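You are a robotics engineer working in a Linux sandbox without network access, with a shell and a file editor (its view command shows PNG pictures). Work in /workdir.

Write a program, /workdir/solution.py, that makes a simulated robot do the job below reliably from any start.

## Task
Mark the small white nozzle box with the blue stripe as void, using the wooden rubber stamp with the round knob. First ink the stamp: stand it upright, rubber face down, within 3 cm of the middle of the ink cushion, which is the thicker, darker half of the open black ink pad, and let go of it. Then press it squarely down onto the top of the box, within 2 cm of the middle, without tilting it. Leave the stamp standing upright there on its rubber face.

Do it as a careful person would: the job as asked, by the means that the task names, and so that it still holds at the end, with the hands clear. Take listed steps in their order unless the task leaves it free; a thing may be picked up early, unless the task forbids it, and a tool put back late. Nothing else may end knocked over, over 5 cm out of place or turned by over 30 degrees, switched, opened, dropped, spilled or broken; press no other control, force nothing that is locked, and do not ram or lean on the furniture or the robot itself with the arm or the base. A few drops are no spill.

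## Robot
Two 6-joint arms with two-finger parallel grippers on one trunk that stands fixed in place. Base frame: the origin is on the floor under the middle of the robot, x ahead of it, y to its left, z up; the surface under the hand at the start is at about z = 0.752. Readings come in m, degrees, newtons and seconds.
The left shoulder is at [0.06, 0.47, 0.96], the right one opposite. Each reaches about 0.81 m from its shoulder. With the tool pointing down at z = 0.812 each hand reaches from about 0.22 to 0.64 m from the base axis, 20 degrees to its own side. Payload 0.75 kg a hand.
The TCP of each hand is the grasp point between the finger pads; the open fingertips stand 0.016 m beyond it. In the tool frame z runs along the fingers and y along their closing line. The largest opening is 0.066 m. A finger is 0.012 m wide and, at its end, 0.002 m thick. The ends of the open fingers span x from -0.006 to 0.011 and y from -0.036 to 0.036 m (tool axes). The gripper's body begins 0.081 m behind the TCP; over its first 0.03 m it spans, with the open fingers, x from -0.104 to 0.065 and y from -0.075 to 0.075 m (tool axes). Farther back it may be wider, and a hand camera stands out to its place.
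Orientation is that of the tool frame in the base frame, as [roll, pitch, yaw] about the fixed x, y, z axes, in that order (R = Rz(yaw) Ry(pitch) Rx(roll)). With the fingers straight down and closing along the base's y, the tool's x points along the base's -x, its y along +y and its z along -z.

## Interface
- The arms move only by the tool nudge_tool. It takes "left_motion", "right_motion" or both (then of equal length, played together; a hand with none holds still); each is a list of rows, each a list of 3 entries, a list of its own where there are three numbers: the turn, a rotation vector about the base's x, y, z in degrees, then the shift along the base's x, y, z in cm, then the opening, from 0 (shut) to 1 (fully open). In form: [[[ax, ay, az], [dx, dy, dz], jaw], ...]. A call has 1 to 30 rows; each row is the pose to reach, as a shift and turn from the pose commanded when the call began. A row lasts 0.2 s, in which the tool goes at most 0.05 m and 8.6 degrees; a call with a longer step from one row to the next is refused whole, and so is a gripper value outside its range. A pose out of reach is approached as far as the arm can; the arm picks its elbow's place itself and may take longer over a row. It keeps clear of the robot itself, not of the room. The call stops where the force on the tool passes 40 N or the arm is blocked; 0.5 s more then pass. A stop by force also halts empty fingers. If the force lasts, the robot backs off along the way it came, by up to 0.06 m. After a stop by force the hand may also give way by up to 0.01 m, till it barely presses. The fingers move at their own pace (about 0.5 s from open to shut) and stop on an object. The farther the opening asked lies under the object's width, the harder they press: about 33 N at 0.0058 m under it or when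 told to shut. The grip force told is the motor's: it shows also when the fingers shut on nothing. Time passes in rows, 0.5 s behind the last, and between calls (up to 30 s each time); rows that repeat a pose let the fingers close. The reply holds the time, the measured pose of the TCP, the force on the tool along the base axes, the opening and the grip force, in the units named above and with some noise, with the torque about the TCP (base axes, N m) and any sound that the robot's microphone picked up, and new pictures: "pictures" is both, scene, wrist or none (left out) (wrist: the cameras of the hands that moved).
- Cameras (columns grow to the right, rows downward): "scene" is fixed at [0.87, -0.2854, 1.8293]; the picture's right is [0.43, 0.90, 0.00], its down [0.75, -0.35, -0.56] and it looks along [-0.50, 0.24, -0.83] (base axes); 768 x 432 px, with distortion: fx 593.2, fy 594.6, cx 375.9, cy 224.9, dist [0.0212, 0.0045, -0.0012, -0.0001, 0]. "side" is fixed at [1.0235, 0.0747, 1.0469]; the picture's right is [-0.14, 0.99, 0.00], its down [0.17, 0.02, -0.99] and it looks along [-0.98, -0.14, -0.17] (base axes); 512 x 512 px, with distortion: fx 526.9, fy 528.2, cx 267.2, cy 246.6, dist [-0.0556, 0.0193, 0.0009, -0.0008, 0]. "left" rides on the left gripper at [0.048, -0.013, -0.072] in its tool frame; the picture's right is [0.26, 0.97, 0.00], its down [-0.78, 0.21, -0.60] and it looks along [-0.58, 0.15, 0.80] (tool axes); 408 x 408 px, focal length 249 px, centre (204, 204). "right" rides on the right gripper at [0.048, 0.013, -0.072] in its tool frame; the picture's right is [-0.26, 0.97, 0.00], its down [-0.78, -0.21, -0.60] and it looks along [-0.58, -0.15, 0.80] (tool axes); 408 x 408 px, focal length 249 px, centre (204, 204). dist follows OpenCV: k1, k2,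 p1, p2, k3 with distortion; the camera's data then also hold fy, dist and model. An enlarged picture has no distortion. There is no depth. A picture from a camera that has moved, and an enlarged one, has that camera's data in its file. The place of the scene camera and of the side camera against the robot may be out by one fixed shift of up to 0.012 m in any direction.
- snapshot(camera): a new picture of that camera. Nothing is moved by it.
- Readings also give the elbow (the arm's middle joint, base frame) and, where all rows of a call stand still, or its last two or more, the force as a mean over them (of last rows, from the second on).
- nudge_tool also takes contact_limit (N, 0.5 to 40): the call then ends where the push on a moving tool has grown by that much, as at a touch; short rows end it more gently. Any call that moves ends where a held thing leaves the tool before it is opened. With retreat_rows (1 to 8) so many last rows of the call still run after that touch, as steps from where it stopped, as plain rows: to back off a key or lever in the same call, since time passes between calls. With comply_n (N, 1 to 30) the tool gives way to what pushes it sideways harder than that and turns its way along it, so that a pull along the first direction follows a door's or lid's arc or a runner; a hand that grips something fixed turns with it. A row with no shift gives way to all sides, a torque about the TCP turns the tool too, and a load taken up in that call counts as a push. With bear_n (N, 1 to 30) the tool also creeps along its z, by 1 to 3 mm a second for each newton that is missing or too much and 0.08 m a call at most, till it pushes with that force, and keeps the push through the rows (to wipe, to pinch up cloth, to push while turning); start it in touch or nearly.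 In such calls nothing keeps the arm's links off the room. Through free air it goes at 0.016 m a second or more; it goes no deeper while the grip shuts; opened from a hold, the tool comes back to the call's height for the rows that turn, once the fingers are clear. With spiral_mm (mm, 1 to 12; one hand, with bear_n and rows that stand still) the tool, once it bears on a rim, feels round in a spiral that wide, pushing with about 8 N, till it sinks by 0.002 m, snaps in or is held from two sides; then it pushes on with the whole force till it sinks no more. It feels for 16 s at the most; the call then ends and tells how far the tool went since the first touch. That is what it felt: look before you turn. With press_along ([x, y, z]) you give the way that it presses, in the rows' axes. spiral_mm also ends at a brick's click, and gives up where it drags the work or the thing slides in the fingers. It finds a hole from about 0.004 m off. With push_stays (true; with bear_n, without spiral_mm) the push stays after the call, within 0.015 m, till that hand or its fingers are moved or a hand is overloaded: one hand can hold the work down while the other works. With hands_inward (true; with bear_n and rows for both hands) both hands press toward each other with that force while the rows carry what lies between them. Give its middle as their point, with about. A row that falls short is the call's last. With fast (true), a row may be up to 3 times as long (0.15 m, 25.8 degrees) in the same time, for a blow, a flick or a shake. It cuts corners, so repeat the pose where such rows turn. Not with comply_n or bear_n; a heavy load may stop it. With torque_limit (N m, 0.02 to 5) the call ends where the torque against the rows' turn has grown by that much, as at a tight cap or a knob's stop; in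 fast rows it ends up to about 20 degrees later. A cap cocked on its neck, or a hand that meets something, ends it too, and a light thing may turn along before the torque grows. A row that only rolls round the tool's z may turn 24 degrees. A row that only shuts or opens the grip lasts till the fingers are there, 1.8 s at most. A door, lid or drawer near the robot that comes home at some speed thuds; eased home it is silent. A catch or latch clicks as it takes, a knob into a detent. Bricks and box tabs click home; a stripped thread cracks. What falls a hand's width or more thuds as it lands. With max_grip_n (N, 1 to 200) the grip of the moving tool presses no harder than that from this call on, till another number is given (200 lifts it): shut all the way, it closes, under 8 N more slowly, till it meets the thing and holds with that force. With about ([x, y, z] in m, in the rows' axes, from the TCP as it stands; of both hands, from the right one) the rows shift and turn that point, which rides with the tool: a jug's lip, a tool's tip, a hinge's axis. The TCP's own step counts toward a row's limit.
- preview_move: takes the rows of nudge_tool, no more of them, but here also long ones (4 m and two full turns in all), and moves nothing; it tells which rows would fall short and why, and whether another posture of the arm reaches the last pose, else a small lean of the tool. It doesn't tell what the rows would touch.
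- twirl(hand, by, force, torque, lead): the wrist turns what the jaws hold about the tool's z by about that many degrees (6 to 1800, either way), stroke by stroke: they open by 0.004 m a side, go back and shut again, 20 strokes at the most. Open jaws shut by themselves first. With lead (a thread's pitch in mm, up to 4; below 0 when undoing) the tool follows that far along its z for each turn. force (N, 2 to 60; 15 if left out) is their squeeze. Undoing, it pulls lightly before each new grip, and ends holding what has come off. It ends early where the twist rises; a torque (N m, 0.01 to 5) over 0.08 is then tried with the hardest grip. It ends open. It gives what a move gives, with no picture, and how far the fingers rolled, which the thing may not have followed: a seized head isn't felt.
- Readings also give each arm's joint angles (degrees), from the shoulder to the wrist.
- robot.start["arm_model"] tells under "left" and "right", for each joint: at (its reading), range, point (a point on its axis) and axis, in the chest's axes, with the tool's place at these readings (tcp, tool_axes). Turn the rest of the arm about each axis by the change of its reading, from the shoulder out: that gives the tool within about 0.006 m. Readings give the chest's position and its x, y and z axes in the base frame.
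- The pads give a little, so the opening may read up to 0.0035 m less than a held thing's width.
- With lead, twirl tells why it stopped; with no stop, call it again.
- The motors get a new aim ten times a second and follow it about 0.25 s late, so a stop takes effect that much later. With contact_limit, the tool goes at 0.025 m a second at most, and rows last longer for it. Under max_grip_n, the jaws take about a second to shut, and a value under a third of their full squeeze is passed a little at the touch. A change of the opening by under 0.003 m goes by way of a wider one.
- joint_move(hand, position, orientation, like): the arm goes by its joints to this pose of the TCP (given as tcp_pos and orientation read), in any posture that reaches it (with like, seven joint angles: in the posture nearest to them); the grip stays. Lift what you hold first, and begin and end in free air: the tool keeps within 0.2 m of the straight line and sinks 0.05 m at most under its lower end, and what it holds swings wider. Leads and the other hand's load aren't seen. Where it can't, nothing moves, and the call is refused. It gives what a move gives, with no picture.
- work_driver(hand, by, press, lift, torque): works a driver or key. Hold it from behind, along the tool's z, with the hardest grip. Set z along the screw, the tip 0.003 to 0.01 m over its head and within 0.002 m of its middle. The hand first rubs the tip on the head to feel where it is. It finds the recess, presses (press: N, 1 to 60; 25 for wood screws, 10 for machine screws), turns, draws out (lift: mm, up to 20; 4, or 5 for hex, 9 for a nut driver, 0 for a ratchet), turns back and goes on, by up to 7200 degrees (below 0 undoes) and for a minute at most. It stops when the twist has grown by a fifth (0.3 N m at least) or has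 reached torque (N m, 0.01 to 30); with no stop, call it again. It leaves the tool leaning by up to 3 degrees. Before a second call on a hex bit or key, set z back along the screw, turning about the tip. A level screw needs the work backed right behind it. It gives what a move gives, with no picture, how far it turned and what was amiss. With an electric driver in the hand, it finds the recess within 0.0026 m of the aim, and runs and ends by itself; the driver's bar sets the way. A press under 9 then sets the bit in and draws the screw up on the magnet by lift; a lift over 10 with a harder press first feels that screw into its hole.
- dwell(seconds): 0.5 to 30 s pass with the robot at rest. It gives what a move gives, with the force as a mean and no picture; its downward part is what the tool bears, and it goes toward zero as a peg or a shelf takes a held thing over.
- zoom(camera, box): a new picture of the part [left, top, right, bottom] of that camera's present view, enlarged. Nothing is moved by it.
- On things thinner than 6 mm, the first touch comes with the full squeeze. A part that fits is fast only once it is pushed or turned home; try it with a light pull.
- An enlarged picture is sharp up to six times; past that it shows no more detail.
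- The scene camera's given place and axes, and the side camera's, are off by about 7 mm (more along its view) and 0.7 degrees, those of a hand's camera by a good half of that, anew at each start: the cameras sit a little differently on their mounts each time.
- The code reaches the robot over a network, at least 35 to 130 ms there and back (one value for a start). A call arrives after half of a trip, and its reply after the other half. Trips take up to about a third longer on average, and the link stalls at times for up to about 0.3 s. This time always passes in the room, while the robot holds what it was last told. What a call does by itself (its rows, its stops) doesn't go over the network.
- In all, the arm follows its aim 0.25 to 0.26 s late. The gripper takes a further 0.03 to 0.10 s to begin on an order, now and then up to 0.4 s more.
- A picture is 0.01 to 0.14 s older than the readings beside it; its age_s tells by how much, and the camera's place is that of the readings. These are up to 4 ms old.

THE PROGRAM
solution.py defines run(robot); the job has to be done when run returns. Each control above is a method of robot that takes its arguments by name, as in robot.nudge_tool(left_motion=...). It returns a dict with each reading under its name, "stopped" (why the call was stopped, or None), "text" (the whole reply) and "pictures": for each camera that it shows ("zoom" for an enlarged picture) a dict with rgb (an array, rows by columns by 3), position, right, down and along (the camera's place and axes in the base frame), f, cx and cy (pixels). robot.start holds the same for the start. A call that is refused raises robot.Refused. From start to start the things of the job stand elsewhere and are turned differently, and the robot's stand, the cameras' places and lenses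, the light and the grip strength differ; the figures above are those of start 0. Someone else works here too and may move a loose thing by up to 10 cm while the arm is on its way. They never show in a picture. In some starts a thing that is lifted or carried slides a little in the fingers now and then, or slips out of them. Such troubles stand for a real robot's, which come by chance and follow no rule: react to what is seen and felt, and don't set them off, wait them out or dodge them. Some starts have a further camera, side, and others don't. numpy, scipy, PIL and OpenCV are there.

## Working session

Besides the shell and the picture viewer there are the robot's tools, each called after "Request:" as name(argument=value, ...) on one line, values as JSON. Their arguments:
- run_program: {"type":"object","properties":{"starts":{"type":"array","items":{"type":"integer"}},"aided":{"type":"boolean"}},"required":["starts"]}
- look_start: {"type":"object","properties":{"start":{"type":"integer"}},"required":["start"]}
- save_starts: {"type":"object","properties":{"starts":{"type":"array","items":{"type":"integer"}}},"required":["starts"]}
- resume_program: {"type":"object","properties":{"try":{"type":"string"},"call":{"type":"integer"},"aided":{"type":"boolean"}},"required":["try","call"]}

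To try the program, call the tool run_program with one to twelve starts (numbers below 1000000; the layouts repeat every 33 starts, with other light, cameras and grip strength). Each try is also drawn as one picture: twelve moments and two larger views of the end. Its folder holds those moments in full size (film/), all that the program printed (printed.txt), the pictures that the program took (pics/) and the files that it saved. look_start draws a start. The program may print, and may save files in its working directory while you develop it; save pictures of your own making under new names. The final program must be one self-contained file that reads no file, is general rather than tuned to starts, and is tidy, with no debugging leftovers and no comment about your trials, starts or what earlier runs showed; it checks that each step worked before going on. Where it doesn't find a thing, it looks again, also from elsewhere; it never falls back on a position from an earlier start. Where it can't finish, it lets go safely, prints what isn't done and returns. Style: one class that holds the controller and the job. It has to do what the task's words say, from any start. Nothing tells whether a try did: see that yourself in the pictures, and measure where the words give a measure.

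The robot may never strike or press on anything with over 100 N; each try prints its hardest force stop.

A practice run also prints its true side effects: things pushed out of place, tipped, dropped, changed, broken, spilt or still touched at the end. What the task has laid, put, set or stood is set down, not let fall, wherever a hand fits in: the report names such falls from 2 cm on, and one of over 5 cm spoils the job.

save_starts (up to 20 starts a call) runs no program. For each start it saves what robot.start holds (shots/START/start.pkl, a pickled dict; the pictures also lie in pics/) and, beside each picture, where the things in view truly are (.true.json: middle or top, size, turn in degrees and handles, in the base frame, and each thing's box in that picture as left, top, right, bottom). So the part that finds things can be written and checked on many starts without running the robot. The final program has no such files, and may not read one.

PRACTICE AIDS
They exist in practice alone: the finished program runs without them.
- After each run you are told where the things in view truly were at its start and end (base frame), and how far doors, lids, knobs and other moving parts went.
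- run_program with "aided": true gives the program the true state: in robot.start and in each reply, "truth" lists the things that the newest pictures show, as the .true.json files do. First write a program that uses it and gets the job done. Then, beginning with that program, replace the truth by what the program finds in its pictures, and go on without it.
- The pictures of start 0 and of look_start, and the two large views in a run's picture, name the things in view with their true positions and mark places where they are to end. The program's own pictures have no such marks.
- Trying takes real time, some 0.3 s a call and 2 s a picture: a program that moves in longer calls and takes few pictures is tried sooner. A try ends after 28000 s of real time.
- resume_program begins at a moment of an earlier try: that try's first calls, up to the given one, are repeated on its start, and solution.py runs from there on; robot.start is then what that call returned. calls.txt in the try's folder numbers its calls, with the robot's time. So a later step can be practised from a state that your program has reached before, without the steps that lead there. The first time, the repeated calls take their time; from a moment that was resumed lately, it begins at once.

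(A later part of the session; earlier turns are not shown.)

```bash
cd /workdir; cat dev/p1_geom.py; cat dev/p2_vision.py
```

```text
"""Ink a rubber stamp on its pad and leave it pressed onto the nozzle box.

The table's hole grid tells how each camera truly lies, so that all pictures,
and the hands that carry two of the cameras, share one frame. Things are found
by matching models of their shape and colours. Poses are 4x4 matrices in that
frame; lengths are in metres and angles in radians.
"""
from itertools import product
from types import SimpleNamespace

import cv2
import numpy as np
from numpy.linalg import inv, norm
from scipy.optimize import least_squares
from scipy.spatial.transform import Rotation

TABLE_Z = 0.752
HOLE_PITCH = 0.05
WORK_AREA = np.array([[0.17, -0.55], [0.73, 0.45]])
UP = np.array([0.0, 0.0, 1.0])

SIDE = {"left": 1, "right": -1}
SHOULDER = {hand: np.array([0.06, 0.47 * side, 0.96]) for hand, side in SIDE.items()}
UPPER_ARM, FOREARM, HAND_LENGTH = 0.306, 0.300, 0.200
FULL_OPENING = 0.066
BASE_PLATE = ((-0.20, 0.18), (-0.62, 0.62), (0.775, 0.835))
GRIPPER_BODY = ((-0.104, 0.065), (-0.075, 0.075), (-0.14, -0.081))
# The two long outline edges of a finger in tool axes, y counted from its pad.
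FINGER_EDGES = np.array([[[0.0090, -0.0010, 0.016], [0.0182, 0.0203, -0.03]],
                         [[0.0027, -0.0020, 0.016], [-0.0132, 0.0023, -0.03]]])


# ---------------------------------------------------------------- geometry

def wrap(value, period=2 * np.pi):
    return (value + period / 2) % period - period / 2


def turn(vector):
    return Rotation.from_rotvec(vector).as_matrix()


def turn_vector(matrix):
    return Rotation.from_matrix(matrix).as_rotvec()


def pose(position, axes):
    result = np.eye(4)
    result[:3, :3], result[:3, 3] = axes, position
    return result


def level_pose(x, y, z, yaw):
    return pose([x, y, z], turn(yaw * UP))


def tool_pose(position, heading, lean):
    """A hand whose camera faces `heading`, its fingers leaning that way from straight down."""
    return pose(position, turn(heading * UP) @ turn([0, np.pi - lean, 0]))


def shifted(frame, shift):
    return pose(frame[:3, 3] + shift, frame[:3, :3])


def turned(frame, vector, pivot):
    rotation = turn(vector)
    return pose(pivot + rotation @ (frame[:3, 3] - pivot), rotation @ frame[:3, :3])


def place(frame, points):
    return np.asarray(points) @ frame[:3, :3].T + frame[:3, 3]


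def angle_between(a, b):
    return norm(turn_vector(a[:3, :3] @ b[:3, :3].T))


def yaw_of(frame):
    return np.arctan2(-frame[0, 1], frame[1, 1])


def tilt_of(frame):
    return np.arccos(np.clip(frame[2, 2], -1, 1))


def apart(a, b):
    """Level distance between two poses."""
    return norm(a[:2, 3] - b[:2, 3])


def in_work_area(points, margin=0.0):
    return np.all((points[..., :2] > WORK_AREA[0] + margin) & (points[..., :2] < WORK_AREA[1] - margin), axis=-1)


def corners(ranges):
    return np.array(list(product(*ranges)), float)


def lattice(*axes):
    return np.stack(np.meshgrid(*axes, indexing="ij"), -1).astype(float)


# ---------------------------------------------------------------- pictures

def make_view(picture):
    """A picture with its camera model; `clear` marks the pixels that the robot does not hide."""
    rgb = np.ascontiguousarray(picture["rgb"])
    axes = np.array([picture["right"], picture["down"], picture["along"]], float).T
    return SimpleNamespace(
        rgb=rgb, clear=np.ones(rgb.shape[:2], np.uint8),
        frame=pose(picture["position"], Rotation.from_matrix(axes).as_matrix()),
        focal=picture["f"], centre=np.array([picture["cx"], picture["cy"]]) - 0.5)


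def depth_of(view, points):
    return (points - view.frame[:3, 3]) @ view.frame[:3, 2]


def project(view, points):
    local = (points - view.frame[:3, 3]) @ view.frame[:3, :3]
    flat = local[..., :2] / np.maximum(local[..., 2:], 1e-3)
    return np.clip(flat * view.focal + view.centre, -2e4, 2e4)


def point_at(view, pixel, z):
    """Where the ray of a pixel meets the level z; None if it never does."""
    ray = view.frame[:3, :3] @ np.append((pixel - view.centre) / view.focal, 1)
    reach = (z - view.frame[2, 3]) / ray[2]
    return view.frame[:3, 3] + reach * ray if reach > 0 else None


def sample(image, pixels):
    """The image at a table of pixel positions; zero outside it."""
    return cv2.remap(image, pixels.astype(np.float32), None, cv2.INTER_LINEAR)


def fill_hull(mask, pixels, value):
    hull = cv2.convexHull(np.round(pixels * 16).astype(np.int32))
    cv2.fillConvexPoly(mask, hull, value, shift=4)


def hide(view, solids):
    """Mark the pixels behind convex solids, each given by its corners, as unusable."""
    for solid in solids:
        depth = depth_of(view, solid)
        front, back = depth > 0.02, depth <= 0.02
        if front.any():
            share = (depth[front, None] - 0.02) / (depth[front, None] - depth[back])
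            cut = solid[front, None] + share[..., None] * (solid[back] - solid[front, None])
            fill_hull(view.clear, project(view, np.vstack([solid[front], cut.reshape(-1, 3)])), 0)


def finger_edges(opening):
    """Outline edges of both fingers in tool axes: [finger, edge, end, xyz]."""
    return np.array([(FINGER_EDGES + [0, opening / 2, 0]) * [1, side, 1] for side in (1, -1)])


def hide_own_fingers(view, tool, opening):
    covered = np.zeros_like(view.clear)
    for ends in project(view, place(tool, finger_edges(opening))):
        fill_hull(covered, np.vstack([ends[:, 0], ends[:, 0] + 12 * (ends[:, 1] - ends[:, 0])]), 1)
    view.clear[cv2.dilate(covered, np.ones((9, 9), np.uint8)) > 0] = 0


def arm_solids(hand, elbow, tool, opening):
    """Rough convex shapes of an arm, for telling what it hides."""
    shoulder, wrist = SHOULDER[hand], place(tool, [0, 0, -HAND_LENGTH])
    ball = np.vstack([np.eye(3), -np.eye(3), 0.58 * corners([(-1, 1)] * 3)])
    links = ((shoulder - 0.13 * UP, 0.11, shoulder, 0.06), (shoulder, 0.05, elbow, 0.06),
             (elbow, 0.05, wrist, 0.04), (wrist, 0.045, place(tool, [0, 0, -0.12]), 0.05))
    solids = [np.vstack([a + ball * ra, b + ball * rb]) for a, ra, b, rb in links]
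    solids.append(place(tool, corners(GRIPPER_BODY)))
    for side in (1, -1):
        tip = corners(((-0.008, 0.013), (-0.003, 0.005), (0.018,)))
        root = corners(((-0.033, 0.033), (-0.003, 0.035), (-0.081,)))
        solids.append(place(tool, (np.vstack([tip, root]) + [0, opening / 2, 0]) * [1, side, 1]))
    return solids


MOUNT_SHIFTS = lattice(np.arange(-10, 10.1, 0.5), np.arange(-10, 10.1, 0.5),
                       np.arange(-11, 11.1, 1.0)).reshape(-1, 3) / 1000


def mount_evidence(view, tool):
    """How well the open fingers' outline fits for each of MOUNT_SHIFTS (camera axes)."""
    edges = place(tool, finger_edges(FULL_OPENING))
    grey = cv2.GaussianBlur(np.log(view.rgb.mean(2, dtype=np.float32) + 10), (0, 0), 1.3)
    shifts = MOUNT_SHIFTS @ view.frame[:3, :3].T
    evidence = np.zeros(len(shifts))
    for finger in edges:
        middle = project(view, finger).mean((0, 1))
        for tip, root in finger:
            start, end = project(view, np.array([tip, root]))
            normal = np.array([end[1] - start[1], start[0] - end[0]]) / norm(end - start)
            normal *= 2 * np.sign(normal @ ((start + end) / 2 - middle))
            points = tip + np.linspace(0.2, 0.9, 10)[:, None] * (root - tip)
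            pixels = project(view, points - shifts[:, None]).reshape(41, -1, 2)
            step = np.tanh(8 * (sample(grey, pixels + normal) - sample(grey, pixels - normal)))
            evidence += np.maximum(step, -0.5 * step).reshape(-1, 10).mean(1)
    return evidence


# ---------------------------------------------------------------- hole grid

def table_holes(view):
    """Small, lone spots on grey ground, placed on the table's level, the clearest first."""
    eye = view.frame[:3, 3]
    height = eye[2] - TABLE_Z
    middle, half = eye[:2] + 1.2 * height * view.frame[:2, 2], min(0.1 + 2 * height, 0.5)
    span = np.arange(-half, half, 0.001)
    points = lattice(middle[0] + span, middle[1] + span, [TABLE_Z])[:, :, 0]
    pixels = project(view, points)
    colour = sample(view.rgb, pixels)
    grey = cv2.cvtColor(colour, cv2.COLOR_RGB2GRAY)
    ground = cv2.medianBlur(grey, 21).astype(np.float32)
    contrast = np.abs(grey - ground) / (ground + 30)
    inner = cv2.GaussianBlur(contrast, (0, 0), 2.5)
    radius = norm(lattice(np.arange(-13, 14), np.arange(-13, 14)), axis=-1)
    ring = ((radius > 8.5) & (radius < 13)).astype(np.float32)
    quality = inner / (cv2.filter2D(contrast, -1, ring / ring.sum()) + 0.01)
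    usable = cv2.erode(sample(view.clear, pixels), np.ones((15, 15), np.uint8), borderValue=0)
    peaks = (inner == cv2.dilate(inner, np.ones((21, 21), np.uint8))) & (quality > 2.2) & (usable > 0)
    holes = []
    for i, j in sorted(zip(*np.nonzero(peaks)), key=lambda at: -quality[at]):
        window = np.s_[i - 6:i + 7, j - 6:j + 7]
        tint = colour[window].mean((0, 1)) + 10
        if norm(points[i, j] - eye) < 4 * height and tint.max() < 1.3 * tint.min():
            weight = np.minimum(contrast[window] / inner[i, j], 1) ** 2
            holes.append(np.tensordot(weight, points[window], 2) / weight.sum())
    return np.array(holes[:150]).reshape(-1, 3)


def fit_grid(view, doubt, least):
    """The camera's turn (up to `doubt`) and rise that put the holes on a square grid.

    Returns them with the place of one hole, or None if fewer than `least` holes fit.
    """
    eye = view.frame[:3, 3]
    rays = table_holes(view) - eye
    if len(rays) < least:
        return None
    height = eye[2] - TABLE_Z
    rays /= norm(rays, axis=1, keepdims=True)
    weight = rays[:, 2] ** 2 * np.exp(-np.arange(len(rays)) / 60)
    steps = np.linspace(-doubt, doubt, 13)
    turns = lattice(steps, steps, steps).reshape(-1, 3)
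    bent = np.einsum("kij,nj->kni", turn(turns), rays)
    slopes = (bent[..., :2] / -bent[..., 2:]).astype(np.float32)

    def misses(x):
        bent = rays @ turn(x[:3]).T
        spots = bent[:, :2] / -bent[:, 2:] * (height + x[3])
        return wrap(spots - x[4:], HOLE_PITCH) * -rays[:, 2:] / (0.0005 + 0.002 * height)

    def residuals(x):
        return np.concatenate([misses(x).ravel(), 2 * x[:3] / doubt, [x[3] / 0.008]])

    guesses = []
    for rise in np.arange(-0.02, 0.021, 0.005):
        phase = np.float32(2 * np.pi * (height + rise) / HOLE_PITCH) * slopes
        order = (weight @ np.cos(phase) + 1j * (weight @ np.sin(phase))) / weight.sum()
        merit = np.abs(order).sum(1) - 0.02 * norm(turns, axis=1) / doubt - 2 * abs(rise)
        k = merit.argmax()
        guesses.append((merit[k], np.r_[turns[k], rise, np.angle(order[k]) * HOLE_PITCH / (2 * np.pi)]))
    best, best_count = None, max(least - 1, 0.35 * len(rays))
    for _, x in sorted(guesses, key=lambda guess: -guess[0])[:3]:
        for scale in (3, 1):
            x = least_squares(residuals, x, loss="cauchy", f_scale=scale, x_scale=0.01, max_nfev=30).x
        count = np.sum(norm(misses(x), axis=1) < 1.5)
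        if count > best_count and np.abs(x[:3]).max() < 1.3 * doubt and abs(x[3]) < 0.035:
            best, best_count = x, count
    if best is None:
        return None
    return SimpleNamespace(turn=best[:3], rise=best[3], hole=eye[:2] + best[4:], count=best_count)
from p1_geom import *  # DEV


# ---------------------------------------------------------------- pad and box

def outline(x0, x1, y0, y1, width, signs=(1, 1)):
    """The four strips along a rectangle's sides."""
    w = width / 2
    return ([(x0, x1, y - w, y + w, signs[0]) for y in (y0, y1)]
            + [(x - w, x + w, y0, y1, signs[1]) for x in (x0, x1)])


# A flat thing's look is a list of terms: (level, cue, weight, rectangles). A rectangle is
# (x from, x to, y from, y to, sign), in mm from the middle of the face that takes the stamp.
PAD = SimpleNamespace(
    name="ink cushion", top=0.766, face=(0.048, 0.029), tolerance=0.02, push=6, terms=[
        (0.766, "light", -16, [(-46, 46, -27, 27, 1)]),
        (0.766, "rough", -50, [(-43, 43, -24, 24, 1)]),
        (0.766, "line", 29, outline(-51.5, 51.5, -32.5, 32.5, 3, (-1, -1))
         + outline(-55, 55, -36, 36, 3) + outline(-47, 47, -28, 28, 3)),
        (0.766, "edge", 28, outline(-52, 52, -33, 33, 6, (-1, 1))),
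        (0.766, "known", -14, [(-55, 55, -36, 112, 1)]),
        (0.758, "light", 2, [(-46, 46, 48, 98, 1)]),
        (0.758, "edge", 13, outline(-53, 53, 39, 107, 7, (-1, 1))[1:])])
BOX = SimpleNamespace(
    name="nozzle box", top=0.802, face=(0.045, 0.030), tolerance=0.015, push=12, terms=[
        (0.802, "blue", 9, [(-45, 45, 16, 30, 1)]),
        (0.802, "blue", -20, [(-45, 45, -30, 14, 1)]),
        (0.802, "colour", -28, [(-60, 60, 33, 90, 1), (-60, -47, 10, 33, 1), (47, 60, 10, 33, 1)]),
        (0.802, "red", 14, [(-26, 26, -23, -11, 1)]),
        (0.802, "light", 9, [(-45, 45, -30, -24, 1), (-45, 45, -10, -5, 1), (-45, 45, 12, 15, 1)]),
        (0.802, "rough", 6, [(-39, 39, -4, 11, 1)]),
        (0.802, "edge", 40, outline(-45, 45, -30, 30, 4, (-1, 1)) + [(-45, 45, 14, 18, -1)]),
        (0.802, "known", -30, [(-45, 45, -30, 30, 1)])])


def blur(image, sigma):
    return cv2.GaussianBlur(image, (0, 0), sigma)


def tones_of(view):
    """Each pixel's brightness, red and blue as logs, free of the camera's colour cast."""
    logs = np.log(blur(view.rgb.astype(np.float32), 0.6) + 4)
    tint = logs[..., [0, 2]] - logs[..., [1]]
    grey = (np.abs(tint).max(2) < 0.25) & (view.clear > 0) & (np.abs(logs[..., 1] - 4.5) < 1)
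    return np.dstack([logs.mean(2), tint - (np.median(tint[grey], axis=0) if grey.any() else 0)])


def level_cues(view, xs, ys, z):
    """What a picture shows on a level, in 1 mm cells; each cue is zero where nothing is seen."""
    points = lattice(xs, ys, [z])[:, :, 0]
    pixels = project(view, points)
    distance = np.linalg.norm(points - view.frame[:3, 3], axis=-1)
    grain = distance ** 1.5 / np.sqrt(view.frame[2, 3] - z) / view.focal
    clear = ((sample(view.clear, pixels) > 0) & (grain < 0.004)).astype(np.float32)
    tones = blur(tones_of(view), max(0.0004 / grain.min(), 0.3))
    light, red, blue = np.moveaxis(sample(tones, pixels), -1, 0)

    def mean_light(size):
        return cv2.blur(light * clear, (size, size)) / (cv2.blur(clear, (size, size)) + 1e-4)

    along_x, along_y = np.gradient(blur(light, 0.9))
    power = along_x ** 2 + along_y ** 2 + 0.0004
    blueness, redness = np.clip((blue - red - 0.2) / 0.3, 0, 1), np.clip((red - 0.1) / 0.15, 0, 1)
    cues = {"known": 1, "light": np.tanh((light - mean_light(101)) / 0.3),
            "line": np.tanh((blur(light, 0.7) - mean_light(9)) / 0.1),
            "rough": 1 - 0.0004 / power, "edge": (along_x ** 2 - along_y ** 2) / power,
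            "slanted edge": 2 * along_x * along_y / power,
            "blue": blueness, "red": redness, "colour": np.maximum(blueness, redness)}
    known = cv2.erode(clear, np.ones((5, 5), np.uint8))
    return {name: cue * known for name, cue in cues.items()}


def stencil(rectangles, reach):
    """A term's rectangles as a picture of 1 mm cells around the thing's origin, of unit weight."""
    span = np.arange(-reach, reach + 1)

    def cover(low, high):
        return np.clip(np.minimum(span - low, high - span) + 0.5, 0, 1)

    total = sum(sign * np.outer(cover(x0, x1), cover(y0, y1)) for x0, x1, y0, y1, sign in rectangles)
    return (total / np.abs(total).sum()).astype(np.float32)


def find_flat(thing, view, middle, half, yaws=np.radians(np.arange(0, 360, 5))):
    """The pose that fits the pad or box best within `half` of `middle`.

    Its merit is about 15 for a clear and whole view; `shown` is the share of its face in view.
    """
    step, reach = 3, 126
    counts = np.ceil(np.broadcast_to(half, 2) * 1000 / step).astype(int)
    xs, ys = (m + np.arange(-n * step - reach, n * step + reach + 1) / 1000 for m, n in zip(middle, counts))

    def coarse(image):
        return cv2.blur(image, (step, step))[::step, ::step].astype(np.float32)

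    levels = {z: level_cues(view, xs, ys, z) for z in {term[0] for term in thing.terms}}
    merit = np.zeros((len(yaws), *(2 * counts + 1)), np.float32)
    for z, name, weight, rectangles in thing.terms:
        cue, slanted = coarse(levels[z][name]), coarse(levels[z]["slanted edge"])
        mask = weight * step ** 2 * coarse(stencil(rectangles, reach))
        for k, yaw in enumerate(yaws):
            spin = cv2.getRotationMatrix2D((reach // step,) * 2, np.degrees(yaw), 1)
            seen = np.float32(cue * np.cos(2 * yaw) + slanted * np.sin(2 * yaw)) if name == "edge" else cue
            merit[k] += cv2.matchTemplate(seen, cv2.warpAffine(mask, spin, mask.shape), cv2.TM_CCORR)
    k, *cell = np.unravel_index(merit.argmax(), merit.shape)
    found = level_pose(*(middle + (cell - counts) * step / 1000), thing.top, yaws[k])
    face = lattice(*(np.linspace(-size, size, 9) for size in thing.face), [0])[:, :, 0]
    return SimpleNamespace(pose=found, merit=merit.max(), shown=sample(view.clear, project(view, place(found, face))).mean())


# ---------------------------------------------------------------- stamp

# The stamp's axes start in the middle of its rubber face; z runs up the handle.
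KNOB = np.array([0.0, 0.0, 0.061])
HANDLE = ((17, 8.1), (34, 7.0), (44, 9.7), (55, 14.8), (62, 15.5), (69, 13.2), (74, 8.2), (78, 1.0))
CIRCLE = np.array([[np.cos(a), np.sin(a), 0] for a in np.radians(np.arange(0, 360, 15))])
RINGS = np.array([radius * CIRCLE + z * UP for z, radius in HANDLE]) / 1000
STAMP_BLOCK = np.vstack([corner + 0.002 * np.vstack([CIRCLE[::3], UP])
                         for corner in corners(((-0.0281, 0.0281), (-0.0128, 0.0128), (0.0037, 0.0153)))])
STAMP_HANDLE = [rings.reshape(-1, 3) for rings in (RINGS[:2], RINGS[1:3], RINGS[2:])]
STAMP_RUBBER = corners(((-0.0295, 0.0295), (-0.0142, 0.0142), (0.0, 0.002)))
STAMP_LABEL = corners(((-0.0254, 0.0254), (0.0148,), (0.0, 0.0134)))
STAMP_BOUNDS = [corners(((-0.033, 0.033), (-0.018, 0.018), (-0.002, 0.020))),
                corners(((-0.012, 0.012), (-0.012, 0.012), (0.020, 0.045))),
                corners(((-0.017, 0.017), (-0.017, 0.017), (0.045, 0.080)))]
# How it can rest (standing, on a long side, on an end), at any yaw, with its origin over the floor.
POSTURES = (([0, 0, 0], 0.0, 180), ([np.pi / 2, 0, 0], 0.015, 360), ([0, 1.87, 0], 0.034, 360))
RESTS = [(kind, pose(height * UP, turn(yaw * UP) @ turn(tip))) for kind, (tip, height, sweep) in enumerate(POSTURES)
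         for yaw in np.radians(np.arange(0, sweep, 20))]


def lies(stamp):
    return tilt_of(stamp) > 0.8


def wood_in(view):
    """How much each pixel looks like the stamp's wood, from 0 to 1."""
    light, red, blue = np.moveaxis(tones_of(view), -1, 0)
    warmth = red - blue
    hue = red / np.maximum(warmth, 0.1)
    small = np.ones((3, 3), np.uint8)
    woody = (warmth > 0.32) & (hue < 0.58) & ((hue > 0.24) | (view.rgb[..., 0] > 240))
    woody = cv2.morphologyEx(woody.astype(np.float32), cv2.MORPH_OPEN, small)
    # Unlike their ratio, the difference of red and blue falls to a half just at a blurred edge.
    excess = np.exp(light - (red + blue) / 3) * (np.exp(red) - np.exp(blue))
    nearby = cv2.dilate(excess * woody, small, iterations=2)
    edges = np.clip(2 * excess / (nearby + 1e-3) - 0.5, 0, 1) * (nearby > 0)
    return np.maximum(edges, cv2.erode(woody * np.clip(4 * warmth - 1.2, 0, 1), small)).astype(np.float32)


def stamp_window(view, wood, middle):
    """The wood and the clear pixels around a point in cells of about 1 mm, and a painter of stamps."""
    zoom = max(depth_of(view, middle), 0.03) / view.focal / 0.001
    offset = 70 - zoom * project(view, middle)
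    pixels = (lattice(np.arange(140), np.arange(140))[..., ::-1] - offset) / zoom

    def paint(stamp, labelled):
        canvas = np.zeros((420, 420), np.uint8)
        _, across, above = place(inv(stamp), view.frame[:3, 3])
        foot, handle = [(STAMP_BLOCK, 255)], [(solid, 255) for solid in STAMP_HANDLE]
        if labelled and abs(across) > STAMP_LABEL[0, 1]:
            foot.append((STAMP_LABEL * [1, np.sign(across), 1], 0))
        for solid, value in foot + handle if above > 0 else handle + foot + [(STAMP_RUBBER, 0)]:
            fill_hull(canvas, 3 * (zoom * project(view, place(stamp, solid)) + offset) + 1, value)
        return cv2.resize(canvas, (140, 140), interpolation=cv2.INTER_AREA) / np.float32(255)

    return sample(blur(wood, max(0.4 / zoom, 0.3)), pixels), sample(view.clear.astype(np.float32), pixels), paint


def overlap_of(shape, wood, known):
    near = known * (blur(shape, 5) > 0.02)
    return np.sum(np.minimum(shape, wood) * near) / (np.sum(np.maximum(shape, wood) * near) + 100)


def fit_stamp(view, guess, doubt, axes=np.eye(3)):
    """Fit the stamp's outline; `doubt` tells how far the knob may shift and turn along `axes`.

    The white label is on one long side only, so the side in view is tried with and without it.
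    """
    wood, known, paint = stamp_window(view, wood_in(view), place(guess, 0.04 * UP))

    def moved(x):
        return shifted(turned(guess, axes @ x[3:], place(guess, KNOB)), axes @ x[:3])

    def residuals(x, softness, labelled):
        misses = blur((paint(moved(x), labelled) - wood) * known, softness)[::2, ::2].ravel()
        return np.concatenate([0.7 * np.sqrt(softness) * misses / (1 + 10 * misses ** 2) ** 0.25, x / doubt])

    def slopes(x, softness, labelled):
        steps = np.diag([0.0003] * 3 + [0.006] * 3) * softness
        return np.array([(residuals(x + step, softness, labelled) - residuals(x - step, softness, labelled))
                         / (2 * step.sum()) for step in steps]).T

    fits = []
    for labelled in (True, False):
        x = np.zeros(6)
        for softness in (4.0, 1.0):
            result = least_squares(residuals, x, slopes, args=(softness, labelled),
                                   x_scale=[0.003] * 3 + [0.06] * 3, max_nfev=12, ftol=2e-3)
            x = result.x
        fits.append((result.cost, moved(x)))
    stamp = min(fits, key=lambda fit: fit[0])[1]
    shape = paint(stamp, False)
    long_side = cv2.dilate(shape - paint(stamp, True), np.ones((5, 5), np.uint8))
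    return SimpleNamespace(pose=stamp, overlap=overlap_of(shape, wood, known * (1 - long_side)),
                           shown=np.sum(shape * known) / (np.sum(shape) + 1))


def stamp_guesses(view):
    """Resting poses that match a patch of wood, as (score, kind of rest, pose)."""
    wood = wood_in(view)
    _, _, stats, middles = cv2.connectedComponentsWithStats(
        cv2.morphologyEx(np.uint8(wood > 0.5) * view.clear, cv2.MORPH_CLOSE, np.ones((5, 5), np.uint8)))
    blobs = np.argsort(-stats[1:, cv2.CC_STAT_AREA])[:12] + 1
    for blob, floor in product(blobs, (TABLE_Z, PAD.top, BOX.top)):
        middle = point_at(view, middles[blob], floor + 0.035)
        if middle is None or not in_work_area(middle):
            continue
        if not 300 < stats[blob, cv2.CC_STAT_AREA] * (1000 * depth_of(view, middle) / view.focal) ** 2 < 5000:
            continue
        seen, known, paint = stamp_window(view, wood, middle)
        for kind, rest in RESTS:
            bulk = place(rest, 0.035 * UP)
            guess = shifted(rest, point_at(view, middles[blob], floor + bulk[2]) - bulk)
            shape = paint(guess, True)[20:-20, 20:-20]
            _, score, _, cell = cv2.minMaxLoc(cv2.matchTemplate((2 * seen - 1) * known, shape, cv2.TM_CCORR))
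            pixel = project(view, middle + view.frame[:3, :2] @ (np.array(cell) - 20) / 1000)
            centre = point_at(view, pixel, floor + bulk[2])
            if centre is not None:
                yield score / (np.sum(seen * known) + 300), kind, shifted(rest, centre - bulk)


def find_stamp(view):
    """The stamp at rest on the table, the pad or the box, or propped on a rim; None if it does not show."""
    guesses = sorted(stamp_guesses(view), key=lambda guess: -guess[0])
    fits = []
    for wanted, sway in enumerate((0.02, 0.05, 0.05)):
        if not any(fit.overlap > 0.85 and fit.shown > 0.7 for fit in fits):
            fits += [fit_stamp(view, guess, [0.03, 0.03, 0.003, sway, sway, 0.5])
                     for guess in [guess for _, kind, guess in guesses if kind == wanted][:2]]
    best = max(fits, key=lambda fit: fit.overlap + 0.1 * fit.shown - 0.03 * tilt_of(fit.pose), default=None)
    if best and best.overlap < 0.85:
        propped = fit_stamp(view, best.pose, [0.03, 0.03, 0.008, 0.3, 0.3, 0.5])
        best = propped if propped.overlap > best.overlap + 0.04 else best
    return best if best and best.overlap > 0.55 else None


def hide_stamp(view, stamp):
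    hide(view, [place(stamp, solid) for solid in STAMP_BOUNDS])
```

```bash
cd /workdir; cat dev/p3_job.py
```

```text
from p2_vision import *  # DEV


# ---------------------------------------------------------------- arms

PARKED = {hand: tool_pose([0.30, 0.42 * side, 1.05], -0.7 * side, 0) for hand, side in SIDE.items()}
EMPTY_HEIGHT = 0.96
CARRY_HEIGHT = 0.915
STRETCHED = 0.56  # shoulder to wrist; beyond it the joints' friction reads as a great force
EASY_LEAN = np.radians(38)
FINGER_ENDS = corners(((-0.008, 0.012), (-0.038, 0.038), (0.016,)))
BODY_POINTS = np.vstack([lattice([-0.104, -0.02, 0.065], [-0.075, 0, 0.075], [-0.081, -0.14]).reshape(-1, 3),
                         [0.068, 0, -0.062]])


def wrist_of(hand, tool):
    """The wrist's place as seen from the shoulder, and its bearing."""
    wrist = tool[:3, 3] - HAND_LENGTH * tool[:3, 2] - SHOULDER[hand]
    return wrist, np.arctan2(wrist[1], wrist[0])


def has_room(tool, margin, box):
    """Whether the hand keeps over the table and clears it, the robot's base and the box (if known)."""
    body = place(tool, BODY_POINTS)
    x, y, z = np.vstack([body, place(tool, FINGER_ENDS)]).T
    on_base = (x < BASE_PLATE[0][1] + 0.008 * margin) & (z < BASE_PLATE[2][1] + 0.015)
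    floor = PAD.top if box is None else np.where(norm(body[:, :2] - box[:2, 3], axis=1) < 0.095, BOX.top, PAD.top)
    return not on_base.any() and np.abs(y).max() < 0.63 and np.all(body[:, 2] > floor + 0.005)


def strain(hand, tool, margin=0.0, box=None):
    """How awkward a pose is; infinite where the arm cannot take it or has no room.

    A margin of 1 leaves room for the corrections that follow a plan.
    """
    wrist, bearing = wrist_of(hand, tool)
    reach = norm(wrist)
    if not 0.2 < reach < 0.596 - 0.024 * margin or SIDE[hand] * wrist[1] > 0.12:
        return np.inf
    slope = np.arccos(wrist[2] / reach)
    upper_arm = slope - np.arccos((UPPER_ARM ** 2 + reach ** 2 - FOREARM ** 2) / (2 * UPPER_ARM * reach))
    forearm = slope + np.arccos((FOREARM ** 2 + reach ** 2 - UPPER_ARM ** 2) / (2 * FOREARM * reach))
    axes = turn([0, -forearm, 0]) @ turn(-bearing * UP) @ tool[:3, :3]
    roll, spin = np.degrees([np.arctan2(axes[1, 2], axes[0, 2]), np.arctan2(axes[2, 1], -axes[2, 0])])
    bend = np.degrees(tilt_of(axes))
    slack = min(2 * (80 - np.degrees(upper_arm)), 85 - abs(roll), bend - 8, 123 - bend, 160 - abs(spin))
    if slack < 10 * margin or not has_room(tool, margin, box):
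        return np.inf
    return 250 * max(0, reach - 0.53) + 500 * max(0, reach - STRETCHED) + abs(roll) / 10 + (spin / 50) ** 2


def effort(hand, tool, margin, box):
    """The strain of working at a pose and of lifting the stamp from there."""
    low = strain(hand, tool, margin, box)
    return low if low == np.inf else max(low, strain(hand, at_height(tool, CARRY_HEIGHT), margin / 2))


def glide(hand, start, goal, step):
    """Poses from start to goal: the wrist goes straight, the hand turns the way its joints allow."""
    def heading(tool):
        bearing = wrist_of(hand, tool)[1]
        return bearing + wrap(yaw_of(tool) - bearing)

    first, last = heading(start), heading(goal)
    rest = turn(-first * UP) @ start[:3, :3]
    tip = turn_vector(turn(-last * UP) @ goal[:3, :3] @ rest.T)
    way = goal[:3, 3] - start[:3, 3]
    count = int(1.5 * max(norm(way) / step, (abs(last - first) + norm(tip)) / 0.13)) + 1
    poses = []
    for even in np.linspace(0, 1, count + 1):
        share = even / 2 + (1 - np.cos(np.pi * even)) / 4
        axes = turn((first + share * (last - first)) * UP) @ turn(share * tip) @ rest
        swing = axes[:, 2] - (1 - share) * start[:3, 2] - share * goal[:3, 2]
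        poses.append(pose(start[:3, 3] + share * way + HAND_LENGTH * swing * [1, 1, 0], axes))
    return poses


def at_height(tool, z):
    return shifted(tool, (z - tool[2, 3]) * UP)


def lean_of(tool):
    return np.pi - tilt_of(tool)


def spun(frame, angle):
    """A pose turned about the vertical through its own origin."""
    return turned(frame, angle * UP, frame[:3, 3])


def best_placing(hand, held, spot, margin=0.0, box=None):
    """The cost of the easiest way to set the held stamp on a spot, and by how much to spin it there."""
    best = (np.inf, None)
    for skew in np.radians(np.arange(-180, 180, 10)):
        tool = spun(spot, skew) @ inv(held)
        cost = effort(hand, tool, margin, box) + 20 * np.sin(skew) ** 2 + 30 * lean_of(tool) ** 2
        if cost < best[0]:
            best = (cost, skew)
    return best


def hanging(stamp):
    """The stamp as it hangs from its knob once lifted: a lying one swings upright."""
    if not lies(stamp):
        return stamp
    hinge = np.cross(stamp[:3, 2], UP)
    return turned(stamp, tilt_of(stamp) * hinge / norm(hinge), place(stamp, KNOB))


def grasps_of(stamp):
    """Hand poses at the knob. A lying stamp is pinched across its handle, and nearer the fingertips."""
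    if lies(stamp):
        headings = np.arctan2(stamp[1, 2], stamp[0, 2]) + np.array([0, np.pi])
        leans, knob_in_hand = np.arange(-40, 46, 5), [0.0045, 0.0, 0.003]
    else:
        headings = np.radians(np.arange(-180, 180, 10))
        leans, knob_in_hand = [0, 10, 18, 25, 31, 37, 43, 49, 55], [0.003, 0.0, -0.003]
    for lean, heading in product(np.radians(leans), headings):
        tool = tool_pose(place(stamp, KNOB), heading, lean)
        yield shifted(tool, -tool[:3, :3] @ knob_in_hand)


def best_grasp(stamp, spot, box=None):
    """The hand and its pose at the knob that take the stamp to a spot most easily; None if none does."""
    best, best_cost = None, np.inf
    for tool, hand in product(grasps_of(stamp), SIDE):
        cost = 30 * lean_of(tool) ** 2 + effort(hand, tool, 0.8, box)
        if cost < best_cost:
            cost += best_placing(hand, inv(tool) @ hanging(stamp), spot, 1.0, box)[0]
            if cost < best_cost:
                best, best_cost = SimpleNamespace(hand=hand, tool=tool, lean=lean_of(tool)), cost
    return best


# ---------------------------------------------------------------- the job

STEPS = (PAD, BOX)
ROUNDS = 10
FIRM_GRIP, LIGHT_GRIP = 200, 2
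MIDDLE = np.array([0.33, 0.0, TABLE_Z])
SEARCH_POINTS = lattice([0.30, 0.52], [0.0, -0.2, -0.4, 0.18, 0.34], [TABLE_Z]).reshape(-1, 3)
AROUND = np.vstack([np.zeros(3), 0.07 * CIRCLE[::6]])


class StampJob:
    """Inks the stamp and presses it onto the box. A step that goes wrong raises RuntimeError."""

    def __init__(self, robot):
        self.robot = robot
        self.readings = robot.start
        self.to_do = list(STEPS)
        self.jaw = dict.fromkeys(SIDE, 1.0)
        self.hand = None          # the hand at work; the other one is parked
        self.held = None          # the stamp's pose in that hand's axes while it holds it
        self.origin = None        # where the held stamp was taken from
        self.last_seen = {}       # poses by name
        self.hard_to_see = set()  # names of things that were not made out past the held stamp
        self.hole = None          # one hole of the table, which anchors the common frame
        self.mount = {hand: [-0.04 * np.sum((MOUNT_SHIFTS / 0.0035) ** 2, 1)] for hand in SIDE}
        self.errors = {hand: [] for hand in SIDE}
        self.error = {hand: np.eye(4) for hand in SIDE}
        self.views = {hand: self.wrist_view(hand) for hand in SIDE}

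    # ------------------------------------------------------------ readings and pictures

    def read_tool(self, hand):
        axes = Rotation.from_euler("xyz", self.readings[f"{hand}_orientation"], degrees=True)
        return pose(self.readings[f"{hand}_tcp_pos"], axes.as_matrix())

    def tool(self, hand):
        """The hand's true pose: its reading, corrected by the error last seen."""
        read, error = self.read_tool(hand), self.error[hand]
        return pose(read[:3, 3] + error[:3, 3], error[:3, :3] @ read[:3, :3])

    def opening(self, hand):
        return self.readings[f"{hand}_gripper_width"]

    def hide_robot(self, view, hands):
        if view.frame[0, 3] < BASE_PLATE[0][1]:
            hide(view, [corners(BASE_PLATE)])
        for hand in hands:
            elbow = np.array(self.readings[f"{hand}_elbow"])
            hide(view, arm_solids(hand, elbow, self.read_tool(hand), self.opening(hand)))

    def wrist_view(self, hand):
        """The hand's newest picture in the common frame; it also tells the error of the hand's reading."""
        view, read = make_view(self.readings["pictures"][hand]), self.read_tool(hand)
        if self.opening(hand) > FULL_OPENING - 0.002 and len(self.mount[hand]) < 5:
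            self.mount[hand].append(mount_evidence(view, read))
        view.frame = shifted(view.frame, view.frame[:3, :3] @ MOUNT_SHIFTS[sum(self.mount[hand]).argmax()])
        view.mount = inv(read) @ view.frame
        hide_own_fingers(view, read, self.opening(hand))
        self.hide_robot(view, set(SIDE) - {hand})

        # The error changes with the arm's posture, so begin from that of the nearest one seen.
        joints = np.array(self.readings[f"{hand}_joint angles"])
        known = self.errors[hand]
        gap, self.error[hand] = min(((norm(posture - joints), error) for posture, error in reversed(known)),
                                    key=lambda pair: pair[0], default=(np.inf, np.eye(4)))
        view.frame = self.tool(hand) @ view.mount
        view.grid = fit_grid(view, np.radians(6 if known else 9), least=18 if gap < 20 else 8)
        if view.grid:
            self.hole = view.grid.hole if self.hole is None else self.hole
            shift = np.append(wrap(self.hole - view.grid.hole, HOLE_PITCH), view.grid.rise)
            view.frame = shifted(turned(view.frame, view.grid.turn, view.frame[:3, 3]), shift)
            true = view.frame @ inv(view.mount)
            self.error[hand] = pose(true[:3, 3] - read[:3, 3], true[:3, :3] @ read[:3, :3].T)
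            known.append((joints, self.error[hand]))
        return view

    def scene_view(self):
        """The work area as the fixed camera sees it, good to a few centimetres."""
        whole = make_view(self.robot.start["pictures"]["scene"])
        pixels = project(whole, corners((*WORK_AREA.T, (TABLE_Z, TABLE_Z + 0.1))))
        box = np.clip([pixels.min(0), pixels.max(0)], 0, whole.clear.shape[::-1]).astype(int)
        view = make_view(self.robot.zoom(camera="scene", box=box.ravel().tolist())["pictures"]["zoom"])
        self.hide_robot(view, SIDE)
        return view

    def look(self):
        """A picture from the working hand. A held stamp is measured in it and then masked."""
        self.stay(1, pictures="wrist")
        view = self.views[self.hand] = self.wrist_view(self.hand)
        if self.held is not None:
            self.measure_hold(view)
            hide_stamp(view, self.tool(self.hand) @ self.held)
        return view

    def measure_hold(self, view):
        """Follow the stamp if it has slid or swung between the pads."""
        tool, doubt = self.tool(self.hand), [0.004, 0.0005, 0.004, 0.08, 0.08, 0.08]
        for swing in (0, -0.4, 0.4):
            guess = turned(self.held, [0, swing, 0], place(self.held, KNOB))
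            fit = fit_stamp(view, tool @ guess, doubt, tool[:3, :3])
            if fit.overlap > 0.7:
                held = inv(tool) @ fit.pose
                if norm(held[:3, 3] - self.held[:3, 3]) > 0.003 or angle_between(held, self.held) > 0.05:
                    self.held = held
                return

    # ------------------------------------------------------------ motion

    def send(self, rows, **options):
        self.readings = self.robot.nudge_tool(**{f"{self.hand}_motion": rows}, **options)
        if self.held is not None and self.opening(self.hand) < 0.01:
            self.held, self.to_do = None, list(STEPS)
            self.last_seen["stamp"] = at_height(self.tool(self.hand), TABLE_Z)
            raise RuntimeError("the stamp left the fingers")
        if self.readings["stopped"]:
            raise RuntimeError(f"the {self.hand} hand was {self.readings['stopped']}")

    def stay(self, count, **options):
        self.send([[[0, 0, 0], [0, 0, 0], self.jaw[self.hand]]] * count, **options)

    def grip(self, jaw):
        self.jaw[self.hand] = jaw
        self.stay(3, max_grip_n=FIRM_GRIP)

    def move(self, goal, tolerance=np.inf):
        """Go to a true pose; as the joints lag and stick, go again while it is missed by over `tolerance`."""
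        error = self.error[self.hand]
        aim = pose(goal[:3, 3] - error[:3, 3], error[:3, :3].T @ goal[:3, :3])
        for _ in range(4):
            path = glide(self.hand, self.read_tool(self.hand), aim, 0.035 if self.held is None else 0.022)
            for first in range(0, len(path) - 1, 28):
                start, *poses = path[first:first + 29]
                rows = [[np.degrees(turn_vector(tool[:3, :3] @ start[:3, :3].T)).tolist(),
                         (100 * (tool[:3, 3] - start[:3, 3])).tolist(), self.jaw[self.hand]] for tool in poses]
                self.send(rows + rows[-1:] * 2)
            if self.miss(goal) < tolerance:
                return

    def miss(self, goal):
        """How far the hand is from a pose; a turn counts by what it moves the stamp's face."""
        tool = self.tool(self.hand)
        return max(norm(tool[:3, 3] - goal[:3, 3]), 0.08 * angle_between(tool, goal))

    def rise(self):
        """Go straight up to where the hand and its load clear everything on the table."""
        tool, height = self.tool(self.hand), EMPTY_HEIGHT if self.held is None else CARRY_HEIGHT
        if tool[2, 3] < height - 0.02:
            self.move(at_height(tool, height), 0.015)

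    def use(self, hand):
        """Make a hand (or none) the working one, parking the one that worked before."""
        if self.hand not in (None, hand):
            self.rise()
            self.move(PARKED[self.hand])
        self.hand = hand

    # ------------------------------------------------------------ finding things

    def face(self, point):
        """Bring the working hand to where its camera sees a point well, if it can. A held stamp stays upright."""
        view = self.views[self.hand]
        blank = SimpleNamespace(**{**vars(view), "frame": view.mount, "clear": np.ones_like(view.clear)})
        hide_own_fingers(blank, np.eye(4), self.opening(self.hand))
        bearing = np.arctan2(*(point - SHOULDER[self.hand])[1::-1])
        if self.held is None:
            height = EMPTY_HEIGHT
            stances = [tool_pose(np.zeros(3), bearing, lean) for lean in np.radians([-10, 0, 10, 20, 30])]
        else:
            hide_stamp(blank, self.held)
            height, upright = CARRY_HEIGHT, inv(self.held)
            stances = [spun(upright, bearing - yaw_of(upright) + aside) for aside in np.radians(range(-60, 61, 20))]
        room = cv2.distanceTransform(np.pad(blank.clear, 1), cv2.DIST_L2, 3)[1:-1, 1:-1]
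        span = np.arange(-0.3, 0.301, 0.02)
        places = lattice(point[0] + span, point[1] + span, [height])[:, :, 0]
        options = []
        for stance in stances:
            local = (point - places) @ stance[:3, :3]
            free = sample(room, project(blank, local)) / view.focal * depth_of(blank, local)
            worth = np.minimum(free, 0.085) - 0.3 * norm(local - view.mount[:3, 3], axis=-1)
            fit = (free > 0.01) & in_work_area(places, margin=0.03)
            options += [(value, pose(position, stance[:3, :3])) for value, position in zip(worth[fit], places[fit])]
        for _, goal in sorted(options, key=lambda option: -option[0]):
            if strain(self.hand, goal, 0.8) < 16:
                self.rise()
                self.move(goal, 0.02)
                return True
        return False

    def seek(self, name, find):
        """Find a thing with an empty hand's camera; returns its pose and the view that showed it.

        It is sought where it was, then where the fixed camera shows it, then all over the table.
        `find(view, middle, half)` gives a sighting or None.
        """
        def places():
            if name in self.last_seen:
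                yield self.last_seen[name][:3, 3]
            self.use(None)
            hint = find(self.scene_view(), WORK_AREA.mean(0), np.ptp(WORK_AREA, axis=0) / 2)
            if hint:
                yield hint.pose[:3, 3]
            yield from SEARCH_POINTS

        for point in places():
            for _ in range(3):
                self.use("left" if point[1] > 0.05 else "right")
                if not self.face(point):
                    break
                view = self.look()
                sighting = find(view, point[:2], 0.15)
                if sighting and sighting.sure:
                    self.last_seen[name] = sighting.pose
                    return sighting.pose, view
                if not sighting or norm(sighting.pose[:2, 3] - point[:2]) < 0.015:
                    break
                point = sighting.pose[:3, 3]
        raise RuntimeError(f"the {name} was not found")

    def seek_flat(self, thing):
        def find(view, middle, half):
            stamp = find_stamp(view)
            if stamp:
                hide_stamp(view, stamp.pose)
            sighting = find_flat(thing, view, middle, half)
            expected = norm(sighting.pose[:2, 3] - middle) < 0.02
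            covered = stamp and apart(stamp.pose, sighting.pose) < 0.07
            sighting.sure = sighting.merit > (4.5 if expected else 7.5) and sighting.shown > (0.35 if covered else 0.7)
            return sighting if sighting.merit > 3 and in_work_area(sighting.pose[:3, 3]) else None

        return self.seek(thing.name, find)[0]

    def seek_stamp(self):
        def find(view, *_):
            sighting = find_stamp(view)
            if sighting:
                sighting.sure = sighting.overlap > 0.76 and sighting.shown > 0.85
            return sighting

        return self.seek("stamp", find)

    def free_spots(self):
        """Bare places in the middle of the table: where a hole and its eight neighbours all show."""
        cells = set()
        for hand in SIDE:
            self.use(hand)
            if self.face(MIDDLE) and self.look().grid:
                steps = (table_holes(self.views[hand])[:, :2] - self.hole) / HOLE_PITCH
                cells |= {tuple(np.round(step)) for step in steps if norm(wrap(step, 1)) < 0.12}
        bare = [self.hole + HOLE_PITCH * np.array([i, j]) for i, j in cells
                if cells >= set(product((i - 1, i, i + 1), (j - 1, j, j + 1)))]
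        bare.sort(key=lambda point: norm(point - MIDDLE[:2]))
        return [level_pose(*point, TABLE_Z, 0) for point in bare[:8]]

    def glance(self, thing, spot):
        """Look past the held stamp: the thing at its spot, unless it shows clearly better elsewhere."""
        view = self.look()
        here = find_flat(thing, view, spot[:2, 3], 0.012, yaw_of(spot) + np.radians([-5, 0, 5]))
        best = find_flat(thing, view, spot[:2, 3], 0.13)
        seen = best if best.merit > max(5, here.merit + 3) else here
        seen.moved = seen is best
        return seen

    def find_again(self, thing, spot):
        """Where a thing is now, seen with the stamp in hand from one side after another."""
        for aside in AROUND:
            if self.face(spot[:3, 3] + aside):
                seen = self.glance(thing, spot)
                if seen.merit > (7.5 if seen.moved else 4.5) and seen.shown > 0.5:
                    self.last_seen[thing.name] = seen.pose
                    return seen.pose
        self.hard_to_see.add(thing.name)
        raise RuntimeError(f"the {thing.name} was not seen past the stamp")

    # ------------------------------------------------------------ handling the stamp

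    def plan(self, stamp, spot):
        return best_grasp(stamp, spot, self.last_seen.get(BOX.name))

    def pick(self, grasp, stamp):
        """Come down on the knob in stages, aiming anew at each, shut the fingers on it and lift it."""
        def goal(distance):
            return shifted(grasp.tool, place(stamp, KNOB) - knob - distance * grasp.tool[:3, 2])

        knob = place(stamp, KNOB)
        self.use(grasp.hand)
        self.rise()
        self.move(at_height(goal(0.10), EMPTY_HEIGHT))
        for distance, tolerance in ((0.10, 0.02), (0.04, 0.006), (0.0, 0.003)):
            for _ in range(4):
                self.move(goal(distance), tolerance)
                view = self.look()
                fit = fit_stamp(view, stamp, [0.02, 0.02, 0.006, 0.03, 0.03, 0.2])
                if fit.overlap < 0.7:
                    fit = find_stamp(view)
                if not fit or apart(fit.pose, stamp) > 0.025 or abs(tilt_of(fit.pose) - tilt_of(stamp)) > 0.3:
                    raise RuntimeError("the stamp is no longer where it was")
                stamp = fit.pose
                if self.miss(goal(distance)) < 1.2 * tolerance:
                    break
            if self.miss(goal(distance)) > tolerance + 0.008:
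                raise RuntimeError("the hand does not get to the knob")
        self.grip(0.0)
        if not 0.018 < self.opening(self.hand) < 0.036:
            raise RuntimeError("the fingers did not shut on the knob")
        held = inv(self.tool(self.hand)) @ hanging(stamp)
        self.held, self.origin = shifted(held, place(held, KNOB) * [0, -1, 0]), stamp
        if lies(stamp):
            self.origin = at_height(hanging(stamp), TABLE_Z)
            self.swing_upright()
        self.look()
        self.rise()

    def swing_upright(self):
        """Lift the lightly pinched knob slowly, so that the stamp swings under it, and then hold it fast."""
        self.send([[[0, 0, 0], [0, 0, height], 0.0] for height in np.linspace(0.35, 10.5, 30)], max_grip_n=LIGHT_GRIP)
        self.stay(15)
        self.grip(0.0)

    def hover(self, spot, thing=None, wary=False):
        """Lower the stamp to just over a spot; if that is on a thing, keep aiming at the thing.

        Returns the spot as last seen, or None if the hand is wary and the thing seems to have gone.
        """
        def goal(gap):
            return shifted(aim @ inv(self.held), spot[:3, 3] - aim[:3, 3] + gap * UP)

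        _, skew = best_placing(self.hand, self.held, spot, box=self.last_seen.get(BOX.name))
        if skew is None:
            raise RuntimeError("the place is out of reach with this hold")
        aim = spun(spot, skew)
        self.rise()
        self.move(at_height(goal(0), CARRY_HEIGHT), 0.015)
        for gap, tolerance in ((0.035, 0.008), (0.012, 0.003)):
            for _ in range(4):
                self.move(goal(gap), tolerance)
                if thing is None:
                    self.look()
                else:
                    seen = self.glance(thing, spot)
                    if wary and (seen.moved or seen.merit < -1.5):
                        return None
                    if seen.merit > 5 and seen.shown > 0.3 and not seen.moved:
                        spot = seen.pose
                if self.miss(goal(gap)) < 1.3 * tolerance:
                    break
        return spot

    def press(self, force):
        """Bear straight down on the stamp; returns its pose."""
        self.stay(15, bear_n=force, press_along=[0, 0, -1])
        self.look()
        self.last_seen["stamp"] = self.tool(self.hand) @ self.held
        return self.last_seen["stamp"]

    def let_go(self):
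        """Open the fingers and draw them off the knob."""
        self.held = None
        if self.jaw[self.hand] < 1:
            self.grip(1.0)
        tool = self.tool(self.hand)
        if tool[2, 3] < CARRY_HEIGHT - 0.02:
            self.move(shifted(tool, -0.07 * tool[:3, 2]), 0.02)
        self.rise()

    def set_down(self, spot):
        self.hover(spot)
        self.press(5)
        self.let_go()

    # ------------------------------------------------------------ the steps

    def relay(self, stamp, target, lean):
        """Stand the stamp on a bare place halfway, if that lets the hands lean less; tells whether it did."""
        for spot in self.free_spots():
            there, onward = self.plan(stamp, spot), self.plan(spot, target)
            if there and onward and max(there.lean, onward.lean) < lean - 0.15:
                self.pick(there, stamp)
                self.set_down(spot)
                return True
        return False

    def stamp_on(self, thing, spot):
        """Press the held stamp onto a thing, following that if it is moved, let go, and check the outcome."""
        for wary in (True, True, False):
            if thing.name not in self.hard_to_see:
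                spot = self.find_again(thing, spot)
            reached = self.hover(spot, thing, wary)
            if reached is not None:
                break
        if abs(self.press(thing.push)[2, 3] - thing.top) > 0.018:
            raise RuntimeError(f"the stamp did not come to rest on the {thing.name}")
        self.let_go()

        stamp, view = self.seek_stamp()
        hide_stamp(view, stamp)
        seen = find_flat(thing, view, stamp[:2, 3], 0.12)
        spot = seen.pose if seen.merit > 6 else reached
        if apart(stamp, spot) > thing.tolerance or tilt_of(stamp) > 0.15 or abs(stamp[2, 3] - thing.top) > 0.01:
            raise RuntimeError(f"the stamp does not stand on the middle of the {thing.name}")
        self.to_do.remove(thing)

    def empty_hand(self):
        """After a setback, put a held stamp back where it came from and draw the hand clear."""
        if self.held is not None:
            self.set_down(self.origin)
        elif self.hand:
            self.let_go()

    def advance(self):
        """Handle the stamp once, in the way that the job needs next."""
        self.empty_hand()
        thing = self.to_do[0]
        spot = self.seek_flat(thing)
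        stamp, _ = self.seek_stamp()
        grasp = self.plan(stamp, spot)
        # An inked stamp would mark the table, so it is stood there only if there is no other way.
        awkward = grasp is None or (thing is PAD and grasp.lean > EASY_LEAN)
        if awkward and self.relay(stamp, spot, grasp.lean if grasp else np.inf):
            return
        if grasp is None:
            raise RuntimeError(f"the hands cannot bring the stamp to the {thing.name}")
        self.pick(grasp, stamp)
        self.stamp_on(thing, spot)

    def lower_here(self):
        """Set the stamp down right under the hand."""
        for _ in range(3):
            self.press(5)
        self.let_go()

    def attempt(self, step, *arguments):
        try:
            step(*arguments)
        except (RuntimeError, self.robot.Refused) as trouble:
            print(f"Setback: {trouble}")

    def run(self):
        for hand in (*SIDE, None):
            self.attempt(self.use, hand)
        for _ in range(ROUNDS):
            if self.to_do:
                self.attempt(self.advance)
        self.attempt(self.empty_hand)
        if self.held is not None:
            self.attempt(self.lower_here)
        self.attempt(self.use, None)
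        for thing in self.to_do:
            print(f"Not done: the stamp has not been pressed onto the {thing.name}.")


def run(robot):
    StampJob(robot).run()
```

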